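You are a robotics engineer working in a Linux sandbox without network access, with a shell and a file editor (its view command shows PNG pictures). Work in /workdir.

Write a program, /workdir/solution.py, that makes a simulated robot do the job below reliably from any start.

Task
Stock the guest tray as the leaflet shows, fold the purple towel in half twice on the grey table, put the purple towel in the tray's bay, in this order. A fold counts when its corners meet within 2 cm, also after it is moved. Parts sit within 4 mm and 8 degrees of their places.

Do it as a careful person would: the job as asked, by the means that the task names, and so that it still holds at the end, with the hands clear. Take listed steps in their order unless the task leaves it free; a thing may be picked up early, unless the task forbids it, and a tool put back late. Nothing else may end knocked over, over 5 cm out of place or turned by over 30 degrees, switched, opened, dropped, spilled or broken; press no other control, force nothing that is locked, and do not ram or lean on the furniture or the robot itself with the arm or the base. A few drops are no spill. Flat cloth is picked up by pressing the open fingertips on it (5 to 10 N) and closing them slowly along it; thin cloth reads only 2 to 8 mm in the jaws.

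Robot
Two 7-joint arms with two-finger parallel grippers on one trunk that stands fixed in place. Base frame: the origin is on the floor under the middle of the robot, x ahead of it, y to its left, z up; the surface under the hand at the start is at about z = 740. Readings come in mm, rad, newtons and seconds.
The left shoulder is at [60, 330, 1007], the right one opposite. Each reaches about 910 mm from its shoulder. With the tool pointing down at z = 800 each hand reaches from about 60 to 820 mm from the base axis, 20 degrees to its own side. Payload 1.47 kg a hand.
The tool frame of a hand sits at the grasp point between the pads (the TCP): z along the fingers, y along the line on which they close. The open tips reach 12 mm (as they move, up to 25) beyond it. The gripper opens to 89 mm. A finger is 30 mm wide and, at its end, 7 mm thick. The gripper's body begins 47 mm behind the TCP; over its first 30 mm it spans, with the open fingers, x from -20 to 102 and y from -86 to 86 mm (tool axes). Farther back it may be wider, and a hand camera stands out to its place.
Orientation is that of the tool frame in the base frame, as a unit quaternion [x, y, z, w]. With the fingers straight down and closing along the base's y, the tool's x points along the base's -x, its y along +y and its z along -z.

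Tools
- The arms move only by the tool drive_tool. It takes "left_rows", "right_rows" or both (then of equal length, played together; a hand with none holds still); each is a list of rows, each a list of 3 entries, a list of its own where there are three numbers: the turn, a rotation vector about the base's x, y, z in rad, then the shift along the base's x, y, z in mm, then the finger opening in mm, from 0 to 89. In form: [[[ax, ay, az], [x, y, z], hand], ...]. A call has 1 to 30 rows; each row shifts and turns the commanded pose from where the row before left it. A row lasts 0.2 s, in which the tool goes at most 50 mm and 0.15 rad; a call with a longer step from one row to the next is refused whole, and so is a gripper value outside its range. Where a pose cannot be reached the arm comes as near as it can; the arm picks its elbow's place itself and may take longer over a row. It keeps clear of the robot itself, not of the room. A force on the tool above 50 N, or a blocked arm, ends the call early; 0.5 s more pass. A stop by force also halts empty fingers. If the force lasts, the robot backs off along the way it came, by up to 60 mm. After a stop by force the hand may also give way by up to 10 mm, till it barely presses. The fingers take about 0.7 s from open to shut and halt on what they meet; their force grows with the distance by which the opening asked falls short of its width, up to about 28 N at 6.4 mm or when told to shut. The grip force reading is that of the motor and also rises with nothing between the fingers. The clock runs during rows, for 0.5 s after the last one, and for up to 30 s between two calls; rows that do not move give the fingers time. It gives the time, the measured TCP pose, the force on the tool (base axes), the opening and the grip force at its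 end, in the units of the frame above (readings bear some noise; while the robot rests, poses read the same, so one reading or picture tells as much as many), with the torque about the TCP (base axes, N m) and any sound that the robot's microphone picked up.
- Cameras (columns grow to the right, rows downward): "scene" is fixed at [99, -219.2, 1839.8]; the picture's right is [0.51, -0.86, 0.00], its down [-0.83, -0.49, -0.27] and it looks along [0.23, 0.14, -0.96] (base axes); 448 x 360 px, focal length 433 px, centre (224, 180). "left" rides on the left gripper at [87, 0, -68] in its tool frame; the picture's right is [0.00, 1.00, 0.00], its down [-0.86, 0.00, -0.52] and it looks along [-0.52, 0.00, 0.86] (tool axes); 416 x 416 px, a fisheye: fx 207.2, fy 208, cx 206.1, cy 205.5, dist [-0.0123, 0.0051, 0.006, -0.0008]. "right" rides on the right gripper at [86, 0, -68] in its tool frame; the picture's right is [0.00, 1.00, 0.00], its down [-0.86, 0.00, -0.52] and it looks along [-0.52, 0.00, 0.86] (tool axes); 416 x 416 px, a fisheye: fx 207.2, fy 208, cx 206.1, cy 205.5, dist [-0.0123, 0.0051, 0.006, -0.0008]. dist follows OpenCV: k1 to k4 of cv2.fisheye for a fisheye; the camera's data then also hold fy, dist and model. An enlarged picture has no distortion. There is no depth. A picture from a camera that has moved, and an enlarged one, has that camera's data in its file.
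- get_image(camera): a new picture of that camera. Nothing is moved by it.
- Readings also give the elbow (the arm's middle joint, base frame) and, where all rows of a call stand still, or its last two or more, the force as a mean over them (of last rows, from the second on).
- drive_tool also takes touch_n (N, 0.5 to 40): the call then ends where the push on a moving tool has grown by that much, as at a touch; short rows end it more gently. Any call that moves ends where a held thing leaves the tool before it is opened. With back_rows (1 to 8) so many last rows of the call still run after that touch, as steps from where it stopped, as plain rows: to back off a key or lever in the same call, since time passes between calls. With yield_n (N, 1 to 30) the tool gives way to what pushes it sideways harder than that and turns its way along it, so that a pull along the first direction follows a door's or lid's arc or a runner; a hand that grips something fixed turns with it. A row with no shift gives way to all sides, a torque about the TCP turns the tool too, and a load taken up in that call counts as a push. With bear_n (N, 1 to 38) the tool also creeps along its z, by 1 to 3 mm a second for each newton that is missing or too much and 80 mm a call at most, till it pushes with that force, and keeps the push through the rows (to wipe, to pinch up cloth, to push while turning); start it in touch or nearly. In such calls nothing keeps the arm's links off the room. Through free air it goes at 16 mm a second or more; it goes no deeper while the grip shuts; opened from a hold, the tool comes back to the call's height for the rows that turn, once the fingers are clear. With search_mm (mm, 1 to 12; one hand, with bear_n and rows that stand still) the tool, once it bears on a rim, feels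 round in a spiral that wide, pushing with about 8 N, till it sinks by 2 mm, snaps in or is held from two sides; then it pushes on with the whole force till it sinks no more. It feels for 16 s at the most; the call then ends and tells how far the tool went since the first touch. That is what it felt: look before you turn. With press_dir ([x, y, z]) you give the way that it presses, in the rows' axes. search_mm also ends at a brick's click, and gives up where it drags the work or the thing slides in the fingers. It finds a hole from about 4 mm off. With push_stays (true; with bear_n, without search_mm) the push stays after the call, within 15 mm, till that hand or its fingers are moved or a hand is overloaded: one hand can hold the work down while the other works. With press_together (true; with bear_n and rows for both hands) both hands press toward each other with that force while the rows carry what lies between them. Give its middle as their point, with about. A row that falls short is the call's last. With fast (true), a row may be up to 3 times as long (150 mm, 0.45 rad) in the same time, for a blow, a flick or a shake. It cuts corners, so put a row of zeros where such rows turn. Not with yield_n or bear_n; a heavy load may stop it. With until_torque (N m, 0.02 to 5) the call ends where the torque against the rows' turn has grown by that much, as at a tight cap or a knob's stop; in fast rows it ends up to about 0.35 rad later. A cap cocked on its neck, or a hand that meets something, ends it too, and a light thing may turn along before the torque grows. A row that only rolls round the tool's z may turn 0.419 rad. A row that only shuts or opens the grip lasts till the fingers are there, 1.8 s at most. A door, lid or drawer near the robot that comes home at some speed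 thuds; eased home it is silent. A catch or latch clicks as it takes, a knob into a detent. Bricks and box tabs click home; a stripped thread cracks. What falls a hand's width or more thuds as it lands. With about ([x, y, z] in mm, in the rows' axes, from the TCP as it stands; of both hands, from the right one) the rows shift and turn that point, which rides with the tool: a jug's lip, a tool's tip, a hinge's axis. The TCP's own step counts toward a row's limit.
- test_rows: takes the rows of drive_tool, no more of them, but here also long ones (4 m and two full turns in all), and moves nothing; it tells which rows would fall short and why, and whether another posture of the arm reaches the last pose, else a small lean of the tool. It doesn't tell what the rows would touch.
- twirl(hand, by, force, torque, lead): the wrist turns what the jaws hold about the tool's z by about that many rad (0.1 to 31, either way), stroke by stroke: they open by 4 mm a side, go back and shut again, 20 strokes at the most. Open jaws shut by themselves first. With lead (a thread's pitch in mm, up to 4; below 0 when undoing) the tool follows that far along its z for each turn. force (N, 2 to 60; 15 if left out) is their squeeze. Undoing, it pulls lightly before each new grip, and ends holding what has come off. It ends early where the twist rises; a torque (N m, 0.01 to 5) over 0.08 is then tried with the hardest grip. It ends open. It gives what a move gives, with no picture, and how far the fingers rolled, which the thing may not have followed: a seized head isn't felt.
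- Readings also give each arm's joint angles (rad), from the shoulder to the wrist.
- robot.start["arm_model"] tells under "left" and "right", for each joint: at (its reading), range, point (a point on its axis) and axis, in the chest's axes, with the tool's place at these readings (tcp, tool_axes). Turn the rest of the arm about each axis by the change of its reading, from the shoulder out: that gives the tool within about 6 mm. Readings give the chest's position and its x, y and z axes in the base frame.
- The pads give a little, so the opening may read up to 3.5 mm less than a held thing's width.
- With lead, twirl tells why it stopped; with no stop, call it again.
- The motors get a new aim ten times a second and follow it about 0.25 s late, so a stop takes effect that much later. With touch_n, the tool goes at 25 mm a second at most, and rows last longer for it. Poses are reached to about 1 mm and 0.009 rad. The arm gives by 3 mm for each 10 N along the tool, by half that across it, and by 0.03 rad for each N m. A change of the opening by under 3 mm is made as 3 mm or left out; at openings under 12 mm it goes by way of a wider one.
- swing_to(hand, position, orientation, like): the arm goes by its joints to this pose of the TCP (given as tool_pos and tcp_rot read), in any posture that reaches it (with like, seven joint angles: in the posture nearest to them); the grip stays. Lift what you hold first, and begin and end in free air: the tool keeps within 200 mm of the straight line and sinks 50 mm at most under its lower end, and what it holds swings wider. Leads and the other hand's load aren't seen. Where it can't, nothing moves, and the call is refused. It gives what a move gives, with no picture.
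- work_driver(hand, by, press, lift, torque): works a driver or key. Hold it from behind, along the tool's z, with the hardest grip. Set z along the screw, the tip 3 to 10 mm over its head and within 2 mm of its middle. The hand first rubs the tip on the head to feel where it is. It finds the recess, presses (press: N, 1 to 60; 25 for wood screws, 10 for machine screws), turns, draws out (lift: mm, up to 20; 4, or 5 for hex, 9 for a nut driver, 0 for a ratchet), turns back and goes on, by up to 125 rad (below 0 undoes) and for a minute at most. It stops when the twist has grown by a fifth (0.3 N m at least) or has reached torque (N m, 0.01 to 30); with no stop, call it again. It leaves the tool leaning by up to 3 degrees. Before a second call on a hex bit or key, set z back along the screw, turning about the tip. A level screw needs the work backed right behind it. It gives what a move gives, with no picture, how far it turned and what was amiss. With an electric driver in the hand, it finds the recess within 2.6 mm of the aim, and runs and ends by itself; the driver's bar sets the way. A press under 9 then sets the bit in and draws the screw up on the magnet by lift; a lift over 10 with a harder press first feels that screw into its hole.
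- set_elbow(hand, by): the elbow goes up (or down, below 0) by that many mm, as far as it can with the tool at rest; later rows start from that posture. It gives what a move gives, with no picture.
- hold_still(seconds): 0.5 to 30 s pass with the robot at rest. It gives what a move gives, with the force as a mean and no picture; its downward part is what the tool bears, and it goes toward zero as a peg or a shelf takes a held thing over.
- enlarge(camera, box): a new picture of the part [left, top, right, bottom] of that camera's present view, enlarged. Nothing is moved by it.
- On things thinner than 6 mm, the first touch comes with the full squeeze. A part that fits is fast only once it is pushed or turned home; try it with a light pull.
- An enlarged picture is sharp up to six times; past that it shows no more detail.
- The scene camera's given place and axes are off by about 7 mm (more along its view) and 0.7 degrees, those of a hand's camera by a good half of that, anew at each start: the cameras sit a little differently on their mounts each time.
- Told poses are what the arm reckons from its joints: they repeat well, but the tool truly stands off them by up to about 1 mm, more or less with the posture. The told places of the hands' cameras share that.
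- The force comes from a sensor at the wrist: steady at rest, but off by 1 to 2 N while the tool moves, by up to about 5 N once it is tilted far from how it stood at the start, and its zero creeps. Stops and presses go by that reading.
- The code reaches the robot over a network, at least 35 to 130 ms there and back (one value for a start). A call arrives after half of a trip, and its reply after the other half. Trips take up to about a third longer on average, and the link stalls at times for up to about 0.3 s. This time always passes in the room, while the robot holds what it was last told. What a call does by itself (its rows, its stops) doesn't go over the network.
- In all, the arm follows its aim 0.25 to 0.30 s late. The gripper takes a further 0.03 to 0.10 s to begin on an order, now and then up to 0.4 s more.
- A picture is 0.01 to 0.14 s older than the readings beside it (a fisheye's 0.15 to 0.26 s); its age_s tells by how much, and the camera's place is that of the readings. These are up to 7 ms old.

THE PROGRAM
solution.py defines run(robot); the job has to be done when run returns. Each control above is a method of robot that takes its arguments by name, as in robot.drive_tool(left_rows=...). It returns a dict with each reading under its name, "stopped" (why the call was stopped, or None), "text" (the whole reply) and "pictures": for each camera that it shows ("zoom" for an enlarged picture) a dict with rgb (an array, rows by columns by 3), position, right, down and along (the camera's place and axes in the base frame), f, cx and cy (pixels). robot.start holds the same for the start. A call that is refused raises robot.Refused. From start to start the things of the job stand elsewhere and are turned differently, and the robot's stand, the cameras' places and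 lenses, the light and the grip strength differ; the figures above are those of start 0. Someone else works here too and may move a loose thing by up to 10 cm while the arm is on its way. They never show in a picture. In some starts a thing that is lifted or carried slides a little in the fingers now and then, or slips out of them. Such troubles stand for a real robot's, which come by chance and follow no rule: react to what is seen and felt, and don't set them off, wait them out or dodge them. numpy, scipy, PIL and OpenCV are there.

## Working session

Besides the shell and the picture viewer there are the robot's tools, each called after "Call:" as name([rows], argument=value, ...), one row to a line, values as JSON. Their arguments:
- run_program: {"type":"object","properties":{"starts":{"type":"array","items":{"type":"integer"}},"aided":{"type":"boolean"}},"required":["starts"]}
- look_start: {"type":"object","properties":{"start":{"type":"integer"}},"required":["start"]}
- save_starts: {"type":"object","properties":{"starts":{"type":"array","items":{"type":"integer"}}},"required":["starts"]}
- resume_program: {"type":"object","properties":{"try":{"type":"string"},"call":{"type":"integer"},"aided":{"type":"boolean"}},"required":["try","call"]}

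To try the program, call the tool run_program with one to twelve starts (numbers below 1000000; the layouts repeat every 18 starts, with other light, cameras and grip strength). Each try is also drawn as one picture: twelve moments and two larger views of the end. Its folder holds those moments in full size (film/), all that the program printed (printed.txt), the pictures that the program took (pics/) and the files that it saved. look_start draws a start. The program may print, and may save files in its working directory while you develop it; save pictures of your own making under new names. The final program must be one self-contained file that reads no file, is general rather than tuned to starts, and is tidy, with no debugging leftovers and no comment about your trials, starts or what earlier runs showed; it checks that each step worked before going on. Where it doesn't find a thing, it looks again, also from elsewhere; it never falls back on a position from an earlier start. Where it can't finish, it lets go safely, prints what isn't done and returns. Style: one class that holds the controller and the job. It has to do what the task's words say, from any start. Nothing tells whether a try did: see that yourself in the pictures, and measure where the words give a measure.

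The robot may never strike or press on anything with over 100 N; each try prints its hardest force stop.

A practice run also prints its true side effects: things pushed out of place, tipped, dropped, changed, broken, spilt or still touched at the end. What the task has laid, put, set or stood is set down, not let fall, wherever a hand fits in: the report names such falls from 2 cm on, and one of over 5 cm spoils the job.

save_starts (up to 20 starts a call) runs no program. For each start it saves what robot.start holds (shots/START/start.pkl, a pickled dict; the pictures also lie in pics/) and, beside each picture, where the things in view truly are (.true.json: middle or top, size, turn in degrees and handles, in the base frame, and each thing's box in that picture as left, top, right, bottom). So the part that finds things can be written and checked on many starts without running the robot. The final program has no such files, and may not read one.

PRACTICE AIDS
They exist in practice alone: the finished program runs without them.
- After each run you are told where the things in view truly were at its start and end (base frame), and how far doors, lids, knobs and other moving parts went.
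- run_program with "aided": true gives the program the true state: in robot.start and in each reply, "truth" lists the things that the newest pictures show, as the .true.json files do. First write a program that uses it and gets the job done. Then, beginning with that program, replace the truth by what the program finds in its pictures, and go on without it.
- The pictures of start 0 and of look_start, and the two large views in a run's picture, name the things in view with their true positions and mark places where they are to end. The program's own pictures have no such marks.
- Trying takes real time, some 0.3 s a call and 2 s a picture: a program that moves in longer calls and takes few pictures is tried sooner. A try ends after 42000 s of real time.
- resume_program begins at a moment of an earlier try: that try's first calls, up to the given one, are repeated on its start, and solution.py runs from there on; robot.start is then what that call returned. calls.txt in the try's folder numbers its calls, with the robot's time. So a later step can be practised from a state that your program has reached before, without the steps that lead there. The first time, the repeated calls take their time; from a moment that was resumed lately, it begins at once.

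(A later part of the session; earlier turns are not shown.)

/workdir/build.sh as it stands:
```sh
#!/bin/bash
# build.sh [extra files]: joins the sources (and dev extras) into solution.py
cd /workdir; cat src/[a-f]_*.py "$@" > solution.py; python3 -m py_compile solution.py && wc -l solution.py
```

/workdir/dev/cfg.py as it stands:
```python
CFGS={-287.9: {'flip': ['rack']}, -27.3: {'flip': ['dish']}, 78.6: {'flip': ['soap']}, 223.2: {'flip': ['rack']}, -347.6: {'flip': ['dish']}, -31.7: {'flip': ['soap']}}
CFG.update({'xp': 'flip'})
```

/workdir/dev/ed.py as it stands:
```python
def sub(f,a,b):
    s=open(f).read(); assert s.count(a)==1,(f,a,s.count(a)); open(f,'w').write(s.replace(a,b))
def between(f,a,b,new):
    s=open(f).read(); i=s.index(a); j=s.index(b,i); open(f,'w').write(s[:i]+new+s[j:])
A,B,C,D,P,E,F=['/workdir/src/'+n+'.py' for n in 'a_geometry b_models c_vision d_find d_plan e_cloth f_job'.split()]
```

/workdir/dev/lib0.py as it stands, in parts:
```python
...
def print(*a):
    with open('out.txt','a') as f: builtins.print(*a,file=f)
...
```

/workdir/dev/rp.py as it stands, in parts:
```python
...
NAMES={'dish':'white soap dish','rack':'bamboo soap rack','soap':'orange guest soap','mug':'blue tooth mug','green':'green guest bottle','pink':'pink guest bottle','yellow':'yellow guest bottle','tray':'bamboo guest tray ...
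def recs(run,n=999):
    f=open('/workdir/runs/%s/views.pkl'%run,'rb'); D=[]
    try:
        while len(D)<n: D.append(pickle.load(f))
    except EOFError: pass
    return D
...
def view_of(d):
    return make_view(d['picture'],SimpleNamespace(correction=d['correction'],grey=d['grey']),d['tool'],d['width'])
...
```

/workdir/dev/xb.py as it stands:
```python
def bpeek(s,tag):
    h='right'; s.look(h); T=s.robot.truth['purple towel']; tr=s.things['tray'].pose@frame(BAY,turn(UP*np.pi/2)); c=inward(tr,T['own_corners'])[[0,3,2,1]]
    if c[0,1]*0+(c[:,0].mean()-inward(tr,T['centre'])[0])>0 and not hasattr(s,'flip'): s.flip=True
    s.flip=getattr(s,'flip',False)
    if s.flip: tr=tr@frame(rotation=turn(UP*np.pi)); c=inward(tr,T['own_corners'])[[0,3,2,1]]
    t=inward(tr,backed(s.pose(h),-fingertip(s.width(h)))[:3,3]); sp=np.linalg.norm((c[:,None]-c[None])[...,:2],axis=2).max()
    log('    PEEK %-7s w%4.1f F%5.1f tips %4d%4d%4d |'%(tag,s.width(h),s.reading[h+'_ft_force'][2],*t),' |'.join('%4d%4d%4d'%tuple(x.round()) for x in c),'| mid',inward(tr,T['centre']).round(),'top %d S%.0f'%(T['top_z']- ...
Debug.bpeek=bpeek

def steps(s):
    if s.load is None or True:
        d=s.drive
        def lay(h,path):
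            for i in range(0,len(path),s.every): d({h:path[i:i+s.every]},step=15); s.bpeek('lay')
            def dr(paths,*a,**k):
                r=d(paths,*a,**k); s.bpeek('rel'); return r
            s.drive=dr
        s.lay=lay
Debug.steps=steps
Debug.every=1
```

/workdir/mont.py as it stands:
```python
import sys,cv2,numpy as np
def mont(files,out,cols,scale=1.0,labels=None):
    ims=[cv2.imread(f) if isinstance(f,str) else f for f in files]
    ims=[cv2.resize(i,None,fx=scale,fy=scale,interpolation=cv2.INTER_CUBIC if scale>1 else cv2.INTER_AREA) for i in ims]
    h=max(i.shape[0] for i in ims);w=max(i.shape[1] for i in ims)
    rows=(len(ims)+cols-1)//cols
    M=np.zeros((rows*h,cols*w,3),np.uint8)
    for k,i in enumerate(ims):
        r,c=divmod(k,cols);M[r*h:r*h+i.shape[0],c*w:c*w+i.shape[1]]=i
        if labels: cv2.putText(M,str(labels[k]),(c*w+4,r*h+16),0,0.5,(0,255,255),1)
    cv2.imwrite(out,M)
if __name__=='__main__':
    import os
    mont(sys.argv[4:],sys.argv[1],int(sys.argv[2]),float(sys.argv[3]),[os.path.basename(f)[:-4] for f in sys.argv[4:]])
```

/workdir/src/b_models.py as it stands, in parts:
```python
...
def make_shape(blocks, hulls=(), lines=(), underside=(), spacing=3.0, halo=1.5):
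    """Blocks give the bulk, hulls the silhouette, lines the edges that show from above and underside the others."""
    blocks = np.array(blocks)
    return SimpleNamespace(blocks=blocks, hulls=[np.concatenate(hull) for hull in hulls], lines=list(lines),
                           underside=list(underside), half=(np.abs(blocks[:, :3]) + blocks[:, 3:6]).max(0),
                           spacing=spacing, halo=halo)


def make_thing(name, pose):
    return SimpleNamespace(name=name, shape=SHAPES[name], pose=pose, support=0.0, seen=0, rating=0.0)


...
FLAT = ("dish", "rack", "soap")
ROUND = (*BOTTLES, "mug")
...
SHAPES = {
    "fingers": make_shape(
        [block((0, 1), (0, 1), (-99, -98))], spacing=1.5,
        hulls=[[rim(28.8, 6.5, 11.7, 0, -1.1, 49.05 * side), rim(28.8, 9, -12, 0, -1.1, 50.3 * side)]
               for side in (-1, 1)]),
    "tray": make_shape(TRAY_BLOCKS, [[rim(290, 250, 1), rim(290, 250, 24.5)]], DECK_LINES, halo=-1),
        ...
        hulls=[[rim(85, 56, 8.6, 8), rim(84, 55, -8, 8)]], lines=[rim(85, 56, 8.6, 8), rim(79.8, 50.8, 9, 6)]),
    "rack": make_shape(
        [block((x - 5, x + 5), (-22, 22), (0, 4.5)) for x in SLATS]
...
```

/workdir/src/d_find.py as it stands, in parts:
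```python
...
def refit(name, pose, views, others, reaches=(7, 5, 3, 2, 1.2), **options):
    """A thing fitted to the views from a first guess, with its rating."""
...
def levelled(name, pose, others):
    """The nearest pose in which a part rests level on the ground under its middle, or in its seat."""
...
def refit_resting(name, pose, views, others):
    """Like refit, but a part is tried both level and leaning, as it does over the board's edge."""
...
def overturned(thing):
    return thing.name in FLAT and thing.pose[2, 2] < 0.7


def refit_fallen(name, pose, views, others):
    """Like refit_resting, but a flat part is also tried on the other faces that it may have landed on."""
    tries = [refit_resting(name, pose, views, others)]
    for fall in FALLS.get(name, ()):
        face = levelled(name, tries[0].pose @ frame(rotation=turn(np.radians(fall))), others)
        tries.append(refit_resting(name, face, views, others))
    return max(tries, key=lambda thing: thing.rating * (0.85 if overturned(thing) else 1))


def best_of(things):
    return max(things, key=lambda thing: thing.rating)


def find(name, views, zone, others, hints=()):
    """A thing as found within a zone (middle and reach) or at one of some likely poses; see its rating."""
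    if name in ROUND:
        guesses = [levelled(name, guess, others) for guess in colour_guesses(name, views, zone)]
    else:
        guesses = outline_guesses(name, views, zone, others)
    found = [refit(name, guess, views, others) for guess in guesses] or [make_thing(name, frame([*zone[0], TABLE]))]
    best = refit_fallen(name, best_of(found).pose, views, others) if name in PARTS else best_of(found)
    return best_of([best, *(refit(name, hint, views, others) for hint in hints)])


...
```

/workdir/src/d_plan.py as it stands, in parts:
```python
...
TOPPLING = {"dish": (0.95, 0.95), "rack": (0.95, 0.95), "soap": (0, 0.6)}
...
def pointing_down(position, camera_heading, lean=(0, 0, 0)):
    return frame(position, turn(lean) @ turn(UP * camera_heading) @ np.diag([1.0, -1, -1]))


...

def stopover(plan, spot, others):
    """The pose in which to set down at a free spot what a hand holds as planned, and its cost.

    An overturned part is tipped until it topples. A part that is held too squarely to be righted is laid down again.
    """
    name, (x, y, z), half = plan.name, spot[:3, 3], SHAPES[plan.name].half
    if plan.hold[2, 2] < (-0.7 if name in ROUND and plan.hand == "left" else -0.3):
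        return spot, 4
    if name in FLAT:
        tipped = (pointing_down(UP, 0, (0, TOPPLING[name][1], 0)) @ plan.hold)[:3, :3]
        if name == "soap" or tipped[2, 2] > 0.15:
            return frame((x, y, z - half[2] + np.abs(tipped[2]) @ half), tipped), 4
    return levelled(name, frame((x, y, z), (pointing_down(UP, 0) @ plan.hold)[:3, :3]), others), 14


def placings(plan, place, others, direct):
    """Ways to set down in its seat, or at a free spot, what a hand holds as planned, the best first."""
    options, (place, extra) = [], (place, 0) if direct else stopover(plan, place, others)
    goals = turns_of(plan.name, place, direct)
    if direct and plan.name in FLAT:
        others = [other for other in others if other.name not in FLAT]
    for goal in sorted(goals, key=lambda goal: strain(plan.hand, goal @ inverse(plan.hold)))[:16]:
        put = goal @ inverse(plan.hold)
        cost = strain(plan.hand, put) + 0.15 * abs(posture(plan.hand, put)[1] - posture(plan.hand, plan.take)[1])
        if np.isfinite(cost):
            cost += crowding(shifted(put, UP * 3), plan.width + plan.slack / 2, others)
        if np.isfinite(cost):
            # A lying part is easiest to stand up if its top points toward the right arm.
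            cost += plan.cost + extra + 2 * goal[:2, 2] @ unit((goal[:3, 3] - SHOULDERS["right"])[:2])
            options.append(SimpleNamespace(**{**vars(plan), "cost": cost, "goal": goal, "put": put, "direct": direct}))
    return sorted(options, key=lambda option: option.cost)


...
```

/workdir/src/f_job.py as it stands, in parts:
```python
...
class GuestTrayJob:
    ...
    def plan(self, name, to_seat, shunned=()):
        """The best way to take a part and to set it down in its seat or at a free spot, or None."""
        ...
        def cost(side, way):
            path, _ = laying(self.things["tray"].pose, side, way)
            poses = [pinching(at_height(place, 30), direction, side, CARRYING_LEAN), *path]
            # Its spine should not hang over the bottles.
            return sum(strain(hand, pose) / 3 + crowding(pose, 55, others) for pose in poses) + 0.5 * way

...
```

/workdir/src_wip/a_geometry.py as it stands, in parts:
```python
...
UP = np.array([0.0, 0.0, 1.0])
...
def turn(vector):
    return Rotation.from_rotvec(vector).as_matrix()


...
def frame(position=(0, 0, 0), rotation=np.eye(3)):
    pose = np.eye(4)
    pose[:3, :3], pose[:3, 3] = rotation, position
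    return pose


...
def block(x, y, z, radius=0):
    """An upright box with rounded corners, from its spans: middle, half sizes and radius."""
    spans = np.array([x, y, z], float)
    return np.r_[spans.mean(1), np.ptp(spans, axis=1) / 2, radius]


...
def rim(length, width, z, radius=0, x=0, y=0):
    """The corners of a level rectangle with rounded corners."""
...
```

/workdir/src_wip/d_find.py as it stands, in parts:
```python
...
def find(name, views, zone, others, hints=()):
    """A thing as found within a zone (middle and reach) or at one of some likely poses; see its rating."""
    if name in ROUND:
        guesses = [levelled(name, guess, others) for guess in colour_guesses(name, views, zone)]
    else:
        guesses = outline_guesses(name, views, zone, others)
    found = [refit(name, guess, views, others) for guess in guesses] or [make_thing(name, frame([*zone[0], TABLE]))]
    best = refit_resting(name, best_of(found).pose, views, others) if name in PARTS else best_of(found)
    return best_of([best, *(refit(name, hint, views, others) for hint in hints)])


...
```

View /workdir/v/a.png

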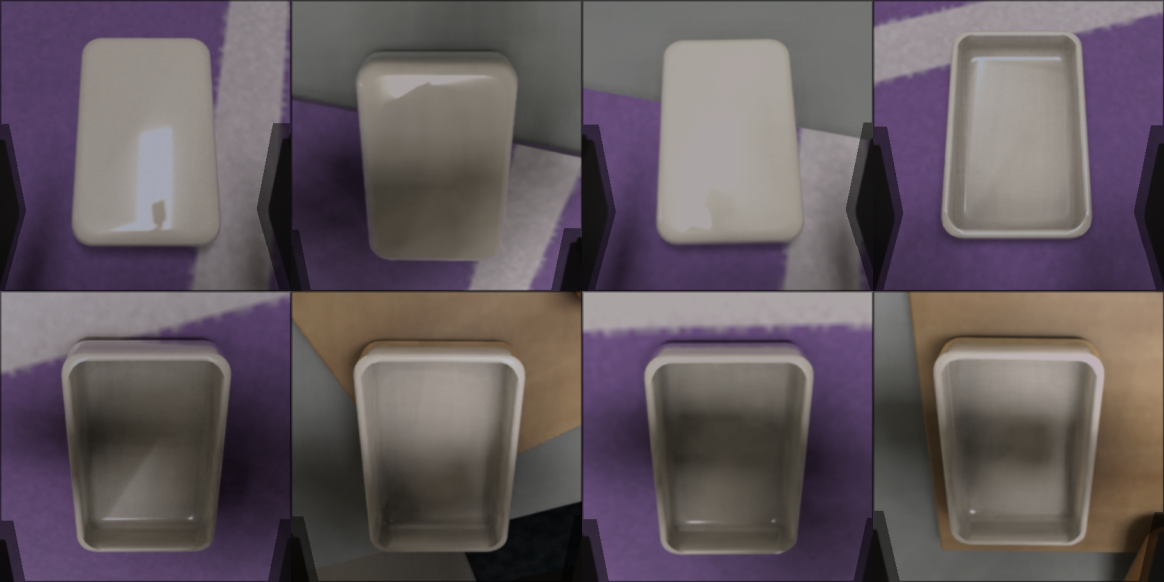

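```bash
cd /workdir; cat > dev/t72.py <<'E'
exec(open('/workdir/dev/rp.py').read())
import re
SHAPES['hollow']=make_shape(SHAPES['dish'].blocks,lines=[rim(79.8,50.8,9,6)])
part=int(sys.argv[1]); R={}
for i,d in enumerate(sorted(sum((glob.glob('/workdir/runs/%s_start*'%r) for r in sys.argv[2:]),[]))):
    if i%2!=part: continue
    L=open(d+'/out.txt').read().split('\n'); D=recs(d.split('/')[-1])
    for k,l in enumerate(L):
        if not l.strip().startswith('pick'): continue
        m=next((re.match(r'\s+pic(\d+) (\w+)',x) for x in L[k+1:k+5] if re.match(r'\s+pic\d',x)),None)
        if not m or m.group(2)!='dish': continue
        n,name=int(m.group(1)),m.group(2); r=D[n]; v=view_of(r); T=r['truth'][NAMES[name]]; O=[make_thing(q,p) for q,p in r['things'].items() if q!=name]
        pose=levelled(name,frame(T['centre'],turn(UP*np.radians(T['yaw']))),O)
        a=refit_resting(name,pose,[v],O); h=refit('hollow',a.pose,[v],O,(1,)).rating
        b=refit_resting(name,levelled(name,a.pose@frame(rotation=turn([np.pi,0,0])),O),[v],O)
        h2=refit('hollow',b.pose@frame(rotation=turn([np.pi,0,0])),[v],O,(1,)).rating
        R.setdefault(int(T['tilt']>60),[]).append((h,h2,a.rating,b.rating))
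for k in sorted(R): X=np.array(R[k]); print(k,len(X)); print(X[np.argsort(X[:,0])][:7].T)
E
python3 dev/t72.py 0 068 070 071 073 > dev/o1.txt & python3 dev/t72.py 1 068 070 071 073 > dev/o2.txt; wait; cat dev/o1.txt dev/o2.txt
```

```text
0 51
[[0.22 0.25 0.32 0.36 0.41 0.42 0.45]
 [0.26 0.22 0.29 0.31 0.49 0.33 0.22]
 [0.39 0.4  0.41 0.43 0.67 0.49 0.7 ]
 [0.41 0.49 0.51 0.39 0.73 0.6  0.74]]
1 2
[[0.08 0.12]
 [0.04 0.13]
 [0.58 0.47]
 [0.67 0.66]]
0 49
[[0.34 0.47 0.47 0.48 0.49 0.49 0.49]
 [0.38 0.15 0.17 0.23 0.24 0.13 0.5 ]
 [0.58 0.75 0.65 0.73 0.74 0.7  0.68]
 [0.68 0.75 0.69 0.75 0.74 0.72 0.6 ]]
1 1
[[0.07]
 [0.06]
 [0.6 ]
 [0.69]]
```

```bash
cd /workdir; python3 - <<'E'
exec(open('/workdir/dev/ed.py').read())
sub(D,'''    return max(tries, key=lambda thing: thing.rating * (0.85 if overturned(thing) else 1))
''','''    # The dish has the same silhouette either way up; only its hollow tells.
    upright = max(tries, key=lambda thing: thing.pose[2, 2])
    weight = 1.1 - 1.5 * refit("hollow", upright.pose, views, others, (1,)).rating if name == "dish" else 0.85
    return max(tries, key=lambda thing: thing.rating * (weight if overturned(thing) else 1))
''')
sub(D,'best = refit_fallen(name, best_of(found).pose','best = refit_resting(name, best_of(found).pose')
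sub(B,'''    "rack": make_shape(''','''    "hollow": make_shape([block((-42.5, 42.5), (-28, 28), (-9, -6))], lines=[rim(79.8, 50.8, 9, 6)]),
    "rack": make_shape(''')
sub(P,'''@ plan.hold)[:3, :3]), others), 14
''','''@ plan.hold)[:3, :3]), others), 14
''')
between(P,'def stopover','def placings','''def stopover(plan, spot, others):
    """The pose in which to set down at a free spot what a hand holds as planned, and its cost.

    An overturned part is tipped until it topples. A part that is held too squarely to be righted is laid down again.
    """
    name, (x, y, z), half = plan.name, spot[:3, 3], SHAPES[plan.name].half
    if plan.hold[2, 2] < (-0.7 if name in ROUND and plan.hand == "left" else -0.3):
        return spot, 4
    if name in FLAT:
        tipped = (pointing_down(UP, 0, (0, TOPPLING[name][1], 0)) @ plan.hold)[:3, :3]
        if name == "soap" or tipped[2, 2] > 0.15:
            return frame((x, y, z - half[2] + np.abs(tipped[2]) @ half), tipped), 4
    lying = frame((x, y, z), (pointing_down(UP, 0) @ plan.hold)[:3, :3])
    return levelled(name, lying, others), 25 if name in FLAT else 14


''')
E
cat > dev/t73.py <<'E'
exec(open('/workdir/dev/rp.py').read())
import re
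part=int(sys.argv[1]); R={}
for i,d in enumerate(sorted(sum((glob.glob('/workdir/runs/%s_start*'%r) for r in sys.argv[2:]),[]))):
    if i%2!=part: continue
    L=open(d+'/out.txt').read().split('\n'); D=recs(d.split('/')[-1])
    for k,l in enumerate(L):
        if not l.strip().startswith('pick'): continue
        m=next((re.match(r'\s+pic(\d+) (\w+)',x) for x in L[k+1:k+5] if re.match(r'\s+pic\d',x)),None)
        if not m or m.group(2) not in FLAT: continue
        n,name=int(m.group(1)),m.group(2); r=D[n]; v=view_of(r); T=r['truth'][NAMES[name]]; O=[make_thing(q,p) for q,p in r['things'].items() if q!=name]
        t=refit_fallen(name,r['things'][name],[v],O); true=T['tilt']>60 and not(name=='soap' and T['tilt']>150)
        R[name,true,bool(overturned(t))]=R.get((name,true,bool(overturned(t))),0)+1
        if true!=overturned(t): print(d[14:],n,name,T['tilt'],'%.2f'%t.rating,t.pose[:3,3]-T['centre'])
print(R)
E
python3 dev/t73.py 0 061 063 064 067 068 070 071 073 > dev/o1.txt & python3 dev/t73.py 1 061 063 064 067 068 070 071 073 > dev/o2.txt; wait; cat dev/o1.txt dev/o2.txt
```

```text
Traceback (most recent call last):
  File "/workdir/dev/t73.py", line 6, in <module>
    L=open(d+'/out.txt').read().split('\n'); D=recs(d.split('/')[-1])
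                                               ~~~~^^^^^^^^^^^^^^^^^^
  File "<string>", line 8, in recs
FileNotFoundError: [Errno 2] No such file or directory: '/workdir/runs/061_start11/views.pkl'
Traceback (most recent call last):
  File "/workdir/dev/t73.py", line 6, in <module>
    L=open(d+'/out.txt').read().split('\n'); D=recs(d.split('/')[-1])
                                               ~~~~^^^^^^^^^^^^^^^^^^
  File "<string>", line 8, in recs
FileNotFoundError: [Errno 2] No such file or directory: '/workdir/runs/061_start0/views.pkl'
```

```bash
cd /workdir && ls && wc -l src/*.py && diff -r src src_v16 | wc -l && cat dev/xf.py && cat mk.py && cat dev/t73.py
```

```text
__pycache__
b1.py
b2.py
b3.py
build.sh
cv.sh
dev
exp1.py
last.sh
last1.sh
lg.sh
mk.py
mont.py
pics
runs
sb.py
shots
show.sh
sm.py
solution.py
src
src_v1
src_v10
src_v11
src_v12
src_v13
src_v14
src_v15
src_v16
src_v2
src_v3
src_v4
src_v5
src_v6
src_v7
src_v8
src_v9
src_wip
start0
v
vw.sh
x1.py
  147 src/a_geometry.py
   74 src/b_models.py
  202 src/c_vision.py
  331 src/d_find.py
  291 src/d_plan.py
   86 src/e_cloth.py
  684 src/f_job.py
 1815 total
134
def flip(s):
    s.prepare(); g=globals(); FL=frame(rotation=turn([np.pi,0,0]))
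    for name in CFG['flip']:
        keep={k:g[k] for k in ('refit_fallen','refit_held','grips','stopover')}
        def wrapf(f):
            def h(n,pose,*a):
                t=f(n,pose@FL,*a); t.pose=t.pose@FL; return t
            return h
        def edge(plan,spot,others):
            if plan.hold[2,2]<-0.8: return spot,14
            return levelled(name,frame(spot[:3,3],(pointing_down(UP,0,(0,.62,0))@plan.hold)[:3,:3]),others),0
        if name=='soap':
            g['grips']=lambda t:keep['grips'](t)+[(grip(outward(t.pose,UP*13),w*t.pose[:3,0],-UP,.95,62,22),62,16,0) for w in(1,-1)]; g['stopover']=edge
        else:
            g['refit_fallen']=wrapf(refit_resting); g['refit_held']=wrapf(keep['refit_held']); s.things[name].pose=s.things[name].pose@FL
        log('FLIPPING',name)
        for _ in range(4):
            try:
                plan=s.plan(name,False)
                if plan and s.pick(plan):
                    s.put(False)
                    if abs(s.things[name].pose[2,2])<0.8: break
            except s.troubles: s.let_go(plan.hand); break
        g.update(keep)
        if name!='soap': s.things[name].pose=levelled(name,frame(s.things[name].pose[:3,3]),s.others(name))
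        log('FLIPPED',name)
        try: s.search(name,'right')
        except s.troubles: pass
    for name in FLAT:
        try: s.stock(name)
        except s.troubles: pass
    s.inspect()
Debug.flip=flip
import pickle,subprocess
def mk(cfgs={},default={},extra=[]):
    D={}
    for n,c in cfgs.items():
        p=pickle.load(open('/workdir/shots/%d/start.pkl'%n,'rb'))['pictures']['scene']['position']; k=round(float(p[0]+p[1]),1); assert k not in D; D[k]=c
    open('/workdir/dev/cfg.py','w').write('CFGS=%r\nCFG.update(%r)\n'%(D,default))
    subprocess.run(['/workdir/build.sh','dev/debug.py',*extra,'dev/cfg.py']); print(list(cfgs))

def res(run,before,steps,**cfg):
    """dev build that goes on from the last call before a traced step of an earlier try"""
    import re,base64
    L=open('/workdir/runs/%s/out.txt'%run).read().split('\n'); i=[k for k,l in enumerate(L) if l.strip().startswith(before)][0]
    call=int(re.search(r' c(\d+) ',L[i]).group(1)); n=[int(re.search(r'pic(\d+)',l).group(1)) for l in L[:i] if re.search(r'pic\d',l)][-1]
    f=open('/workdir/runs/%s/views.pkl'%run,'rb'); D=[pickle.load(f) for _ in range(n+2)]
    S=dict(things=D[-1]['things'],brink=230 if D[-1]['things']['leaflet'][0,3]<640 else 280,**{d['hand']:(d['correction'],d['grey']) for d in D})
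    cfg=dict(cfg,steps=steps,towel=1,state=base64.b64encode(pickle.dumps(S,2)).decode())
    open('/workdir/dev/cfg.py','w').write('CFGS={}\nCFG.update(%r)\n'%cfg)
    subprocess.run(['/workdir/build.sh','dev/debug.py','dev/cfg.py'],stdout=subprocess.DEVNULL); print('call',call)

def xp(run,call,code,**cfg):
    """dev build that runs some code from a call of an earlier try on"""
    import base64,textwrap
    n=sum(1 for l in open('/workdir/runs/%s/calls.txt'%run) if l.split()[0].isdigit() and int(l.split()[0])<=call and l.split()[-1] in('get_image','enlarge'))
    f=open('/workdir/runs/%s/views.pkl'%run,'rb'); D=[pickle.load(f) for _ in range(n)]
    S=dict(things=D[-1]['things'],brink=230 if D[-1]['things']['leaflet'][0,3]<640 else 280,**{d['hand']:(d['correction'],d['grey']) for d in D})
    cfg=dict(cfg,steps=['xp'],towel=1,watch=1,state=base64.b64encode(pickle.dumps(S,2)).decode())
    open('/workdir/dev/cfg.py','w').write('CFGS={}\nCFG.update(%r)\ndef xp(s):\n    s.openings={h:(0.0 if s.width(h)<22 else s.width(h)) for h in HANDS}; T=s.things["towel"]; ahead,left=T.pose[:3,0],T.pose[:3,1]; h="right"\n%s\nDebug.xp=xp\n'%(cfg,textwrap.indent(textwrap.dedent(code),'    ')))
    subprocess.run(['/workdir/build.sh','dev/debug.py','dev/xb.py','dev/cfg.py'],stdout=subprocess.DEVNULL)
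exec(open('/workdir/dev/rp.py').read())
import re
part=int(sys.argv[1]); R={}
for i,d in enumerate(sorted(sum((glob.glob('/workdir/runs/%s_start*'%r) for r in sys.argv[2:]),[]))):
    if i%2!=part: continue
    L=open(d+'/out.txt').read().split('\n'); D=recs(d.split('/')[-1])
    for k,l in enumerate(L):
        if not l.strip().startswith('pick'): continue
        m=next((re.match(r'\s+pic(\d+) (\w+)',x) for x in L[k+1:k+5] if re.match(r'\s+pic\d',x)),None)
        if not m or m.group(2) not in FLAT: continue
        n,name=int(m.group(1)),m.group(2); r=D[n]; v=view_of(r); T=r['truth'][NAMES[name]]; O=[make_thing(q,p) for q,p in r['things'].items() if q!=name]
        t=refit_fallen(name,r['things'][name],[v],O); true=T['tilt']>60 and not(name=='soap' and T['tilt']>150)
        R[name,true,bool(overturned(t))]=R.get((name,true,bool(overturned(t))),0)+1
        if true!=overturned(t): print(d[14:],n,name,T['tilt'],'%.2f'%t.rating,t.pose[:3,3]-T['centre'])
print(R)
```

```bash
cd /workdir && diff -u src_v16/d_find.py src/d_find.py; diff -u src_v16/d_plan.py src/d_plan.py; diff -u src_v16/f_job.py src/f_job.py; diff -u src_v16/b_models.py src/b_models.py; diff -u src_v16/a_geometry.py src/a_geometry.py; diff -u src_v16/c_vision.py src/c_vision.py; diff -u src_v16/e_cloth.py src/e_cloth.py
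```

```text
--- src_v16/d_find.py	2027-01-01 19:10:29.203921299 +0000
+++ src/d_find.py	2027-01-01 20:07:14.419652677 +0000
@@ -184,14 +184,18 @@
 
 def levelled(name, pose, others):
     """The nearest pose in which a part rests level on the ground under its middle, or in its seat."""
-    axis, half = pose[:3, 2], SHAPES[name].half
-    standing = abs(axis[2]) > 0.7
-    rotation = turn(arc_between(axis, UP * np.sign(axis[2]) if standing else unit(axis * [1, 1, 0]))) @ pose[:3, :3]
-    height = ground_height(pose[None, :3, 3], others)[0] + (half[2] if standing else half[0] - 3 * (name == "mug"))
+    if name == "soap" and pose[2, 2] < -0.7:
+        pose = pose @ frame(rotation=turn([np.pi, 0, 0]))
+    half, upmost = SHAPES[name].half, np.abs(pose[2, :3]).argmax()
+    if name in ROUND and abs(pose[2, 2]) < 0.7:
+        tilt, height = arc_between(pose[:3, 2], unit(pose[:3, 2] * [1, 1, 0])), half[0] - 3 * (name == "mug")
+    else:
+        tilt, height = arc_between(pose[:3, upmost], UP * np.sign(pose[2, upmost])), half[upmost]
+    height += ground_height(pose[None, :3, 3], others)[0]
     for tray in (thing for thing in others if thing.name == "tray" and name in FLAT):
         if np.linalg.norm((inward(tray.pose, pose[:3, 3]) - SEATS[name])[:2]) < 7:
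             height = TABLE + SEATS[name][2]
-    return frame([*pose[:2, 3], height], rotation)
+    return frame([*pose[:2, 3], height], turn(tilt) @ pose[:3, :3])
 
 
 def refit_resting(name, pose, views, others):
@@ -213,6 +217,22 @@
     return best
 
 
+def overturned(thing):
+    return thing.name in FLAT and thing.pose[2, 2] < 0.7
+
+
+def refit_fallen(name, pose, views, others):
+    """Like refit_resting, but a flat part is also tried on the other faces that it may have landed on."""
+    tries = [refit_resting(name, pose, views, others)]
+    for fall in FALLS.get(name, ()):
+        face = levelled(name, tries[0].pose @ frame(rotation=turn(np.radians(fall))), others)
+        tries.append(refit_resting(name, face, views, others))
+    # The dish has the same silhouette either way up; only its hollow tells.
+    upright = max(tries, key=lambda thing: thing.pose[2, 2])
+    weight = 1.1 - 1.5 * refit("hollow", upright.pose, views, others, (1,)).rating if name == "dish" else 0.85
+    return max(tries, key=lambda thing: thing.rating * (weight if overturned(thing) else 1))
+
+
 def best_of(things):
     return max(things, key=lambda thing: thing.rating)
 
--- src_v16/d_plan.py	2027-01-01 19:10:29.203993859 +0000
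+++ src/d_plan.py	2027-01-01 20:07:14.421081388 +0000
@@ -15,6 +15,8 @@
 GRIP_DEPTH = {"dish": 10, "rack": 7, "soap": 16}
 # How much poorer the hold is on a flat part's ends than on its long sides.
 END_GRIP_COST = {"dish": 9, "rack": 5, "soap": 1.5}
+# How far the tool leans back to take an overturned part, and forward to let it topple onto its right face.
+TOPPLING = {"dish": (0.95, 0.95), "rack": (0.95, 0.95), "soap": (0, 0.6)}
 # The height above the table that the fingertips keep over the rim round a flat part's seat.
 TIP_FLOOR = {"dish": 26, "rack": 38.5, "soap": 38.5}
 # How far a part may be from its seat, sideways, in height and in angle.
@@ -146,7 +148,14 @@
 def grips(thing):
     """Ways to take a part as it lies: the tool's pose, the width met, the most room round it and a cost."""
     pose, half, found = thing.pose, thing.shape.half, []
-    if thing.name in FLAT:
+    if overturned(thing):
+        upmost = np.abs(pose[2, :3]).argmax()
+        axis, down = int(upmost != 1), -pose[:3, upmost] * np.sign(pose[2, upmost])
+        width, depth = 2 * half[axis], min(2 * half[upmost] - 1.2, 20)
+        for closing, pitch in product((pose[:3, axis], -pose[:3, axis]), (0, TOPPLING[thing.name][0])):
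+            point = pose[:3, 3] - down * half[upmost] - 15 * pitch * np.cross(closing, down)
+            found.append((grip(point, closing, down, pitch, width, depth), width, 16, 0))
+    elif thing.name in FLAT:
         top = outward(pose, UP * half[2])
         pitches = (0, 0.2, -0.2, 0.4, -0.4)
         for axis, way, aside, pitch, share in product((1, 0), (1, -1), (0, 9, -9), pitches, (1, 0.7)):
@@ -172,9 +181,10 @@
 
 
 def turns_of(name, pose, alike=True):
-    """A pose turned about its upright; if alike, only as the part's symmetry makes it look the same."""
+    """A pose turned about the vertical or, if alike, as the part's symmetry makes it look the same."""
     step = 180 if alike and name in FLAT else 15
-    return [pose @ frame(rotation=turn(UP * yaw)) for yaw in np.radians(np.arange(0, 360, step))]
+    spins = [turn(UP * yaw) for yaw in np.radians(np.arange(0, 360, step))]
+    return [frame(pose[:3, 3], pose[:3, :3] @ spin if alike else spin @ pose[:3, :3]) for spin in spins]
 
 
 def nearest_turn(name, goal, pose):
@@ -218,25 +228,36 @@
     return spots
 
 
-def placings(plan, place, others, direct):
-    """Ways to set down in its seat, or at a free spot, what a hand holds as planned, the best first.
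+def stopover(plan, spot, others):
+    """The pose in which to set down at a free spot what a hand holds as planned, and its cost.
 
-    A round part that is held too squarely to be stood up is laid down again, its top toward the right arm.
+    An overturned part is tipped until it topples. A part that is held too squarely to be righted is laid down again.
     """
-    options, goals, extra = [], turns_of(plan.name, place, direct), 0 if direct else 4
+    name, (x, y, z), half = plan.name, spot[:3, 3], SHAPES[plan.name].half
+    if plan.hold[2, 2] < (-0.7 if name in ROUND and plan.hand == "left" else -0.3):
+        return spot, 4
+    if name in FLAT:
+        tipped = (pointing_down(UP, 0, (0, TOPPLING[name][1], 0)) @ plan.hold)[:3, :3]
+        if name == "soap" or tipped[2, 2] > 0.15:
+            return frame((x, y, z - half[2] + np.abs(tipped[2]) @ half), tipped), 4
+    lying = frame((x, y, z), (pointing_down(UP, 0) @ plan.hold)[:3, :3])
+    return levelled(name, lying, others), 25 if name in FLAT else 14
+
+
+def placings(plan, place, others, direct):
+    """Ways to set down in its seat, or at a free spot, what a hand holds as planned, the best first."""
+    options, (place, extra) = [], (place, 0) if direct else stopover(plan, place, others)
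+    goals = turns_of(plan.name, place, direct)
     if direct and plan.name in FLAT:
         others = [other for other in others if other.name not in FLAT]
-    lay = not direct and plan.name in ROUND and plan.hold[2, 2] > (-0.7 if plan.hand == "left" else -0.3)
-    if lay:
-        lying = levelled(plan.name, frame(place[:3, 3], pointing_down(UP, 0)[:3, :3] @ plan.hold[:3, :3]), others)
-        goals, extra = [frame(lying[:3, 3], goal[:3, :3] @ lying[:3, :3]) for goal in goals], 14
     for goal in sorted(goals, key=lambda goal: strain(plan.hand, goal @ inverse(plan.hold)))[:16]:
         put = goal @ inverse(plan.hold)
         cost = strain(plan.hand, put) + 0.15 * abs(posture(plan.hand, put)[1] - posture(plan.hand, plan.take)[1])
         if np.isfinite(cost):
             cost += crowding(shifted(put, UP * 3), plan.width + plan.slack / 2, others)
         if np.isfinite(cost):
-            cost += plan.cost + extra + 2 * lay * goal[:3, 2] @ unit((goal[:3, 3] - SHOULDERS["right"]) * [1, 1, 0])
+            # A lying part is easiest to stand up if its top points toward the right arm.
+            cost += plan.cost + extra + 2 * goal[:2, 2] @ unit((goal[:3, 3] - SHOULDERS["right"])[:2])
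             options.append(SimpleNamespace(**{**vars(plan), "cost": cost, "goal": goal, "put": put, "direct": direct}))
     return sorted(options, key=lambda option: option.cost)
 
--- src_v16/f_job.py	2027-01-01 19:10:29.204039769 +0000
+++ src/f_job.py	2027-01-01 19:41:52.169224860 +0000
@@ -351,7 +351,7 @@
         hand, name = plan.hand, plan.name
         self.travel(hand, shifted(backed(plan.take, 20), UP * 40), plan.width + plan.slack)
         before = self.things[name]
-        thing = refit_resting(name, before.pose, [self.look(hand, before)], self.others(name))
+        thing = refit_fallen(name, before.pose, [self.look(hand, before)], self.others(name))
         if thing.rating < SURE:
             raise RuntimeError(f"the {name} is gone")
         self.note(thing)
@@ -450,6 +450,8 @@
     def check(self, hand, name):
         """Look at a part that was set down, and at the tray if it is to sit there."""
         self.set_grip(hand, 89)
+        if overturned(self.things[name]):
+            return self.search(name, hand)
         views = [self.look(hand, self.things[name], 25)]
         if name in self.seated:
             self.measure_tray(hand, "deck", views)
--- src_v16/b_models.py	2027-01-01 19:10:29.203795159 +0000
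+++ src/b_models.py	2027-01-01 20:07:14.420213748 +0000
@@ -2,11 +2,12 @@
 
 # ------------------------------------------------------------------------------------------ models
 
-def make_shape(blocks, hulls=(), lines=(), spacing=3.0, halo=1.5, **more):
-    """Blocks give the bulk, hulls the silhouette and lines the edges that show from above."""
+def make_shape(blocks, hulls=(), lines=(), underside=(), spacing=3.0, halo=1.5):
+    """Blocks give the bulk, hulls the silhouette, lines the edges that show from above and underside the others."""
     blocks = np.array(blocks)
     return SimpleNamespace(blocks=blocks, hulls=[np.concatenate(hull) for hull in hulls], lines=list(lines),
-                           half=(np.abs(blocks[:, :3]) + blocks[:, 3:6]).max(0), spacing=spacing, halo=halo, **more)
+                           underside=list(underside), half=(np.abs(blocks[:, :3]) + blocks[:, 3:6]).max(0),
+                           spacing=spacing, halo=halo)
 
 
 def make_thing(name, pose):
@@ -23,6 +24,8 @@
 RINGS = ((87.5, 101.9), (123.1, 61.8), (51.9, 61.8))
 SEATS = {"dish": (87.5, -85.7, 28), "rack": (87.5, -85.7, 26.5), "soap": (87.5, -85.7, 45), "mug": (87.5, -5.4, 48)}
 BAY = (-54.5, 0, 7)
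+# The turns, in degrees, by which a flat part that is dropped may come to rest on another face.
+FALLS = {"dish": [(180, 0, 0)], "rack": [(180, 0, 0)], "soap": [(90, 0, 0), (0, 90, 0)]}
 SLATS = (-30, -10, 10, 30)
 # Hue, its tolerance (both in degrees) and the least saturation, in Lab colours with the table as grey.
 COLOURS = {"yellow": (89, 10, 0.45), "pink": (16, 22, 0.2), "green": (136, 20, 0.25), "mug": (-90, 22, 0.1),
@@ -50,10 +53,12 @@
         + [block((-37, 37), (25.4 * side, 28 * side), (-9, 9)) for side in (-1, 1)]
         + [block((39.9 * side, 42.5 * side), (-23, 23), (-9, 9)) for side in (-1, 1)],
         hulls=[[rim(85, 56, 8.6, 8), rim(84, 55, -8, 8)]], lines=[rim(85, 56, 8.6, 8), rim(79.8, 50.8, 9, 6)]),
+    "hollow": make_shape([block((-42.5, 42.5), (-28, 28), (-9, -6))], lines=[rim(79.8, 50.8, 9, 6)]),
     "rack": make_shape(
         [block((x - 5, x + 5), (-22, 22), (0, 4.5)) for x in SLATS]
-        + [block((-35, 35), (y - 3, y + 3), (-4.5, 0)) for y in (-15, 15)],
-        lines=[rim(9.6, 43.8, 4.5, x=x) for x in SLATS]),
+        + [block((-35, 35), (y - 4, y + 4), (-4.5, 0)) for y in (-15, 15)],
+        lines=[rim(9.6, 43.8, 4.5, x=x) for x in SLATS],
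+        underside=[rim(9.6, 43.8, 0, x=x) for x in SLATS] + [rim(69.6, 7.8, -4.5, y=y) for y in (-15, 15)]),
     "soap": make_shape(
         [block((-31, 31), (-20, 20), (-7, 7), 8), block((-25, 25), (-14, 14), (-13, 13), 3)],
         hulls=[[rim(45.5 + 17 * np.cos(a), 23.5 + 17 * np.cos(a), side * (5 + 8.25 * np.sin(a)), 0.1 + 8.5 * np.cos(a))
--- src_v16/c_vision.py	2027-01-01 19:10:29.203979069 +0000
+++ src/c_vision.py	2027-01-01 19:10:29.218804820 +0000
@@ -78,6 +78,8 @@
 def outline(shape, eye):
     """Points and directions of the edges that a shape shows to an eye in its own frame."""
     loops = [line for line in shape.lines if eye[2] > line[0, 2] + 5 or not shape.hulls]
+    if eye[2] < 0 and shape.underside:
+        loops = list(shape.underside)
     for hull in shape.hulls:
         rays = hull - eye
         ahead = unit(rays.mean(0))
```

```bash
cd /workdir && ./build.sh && (python3 dev/t73.py 0 068 070 071 073 > /tmp/t0.txt 2>&1 & python3 dev/t73.py 1 068 070 071 073 > /tmp/t1.txt 2>&1; wait); cat /tmp/t0.txt /tmp/t1.txt; ls runs | sed 's/_.*//' | uniq -c | tail -12
```

```text
1815 solution.py
071_start136 14 dish 11 0.61 [ 0.4  -1.17  1.12]
{('dish', False, False): 50, ('rack', False, False): 45, ('soap', False, False): 42, ('dish', False, True): 1, ('rack', True, True): 1, ('dish', True, True): 2}
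071_start130 49 soap 90 0.47 [ 3.03  3.37 -1.59]
{('dish', False, False): 49, ('rack', False, False): 45, ('soap', False, False): 40, ('rack', True, True): 1, ('soap', True, False): 1, ('dish', True, True): 1}
     12 061
      3 062
     12 063
     12 064
      1 065
     12 066
     12 067
     12 068
     12 070
     12 071
     12 072
      6 073
```

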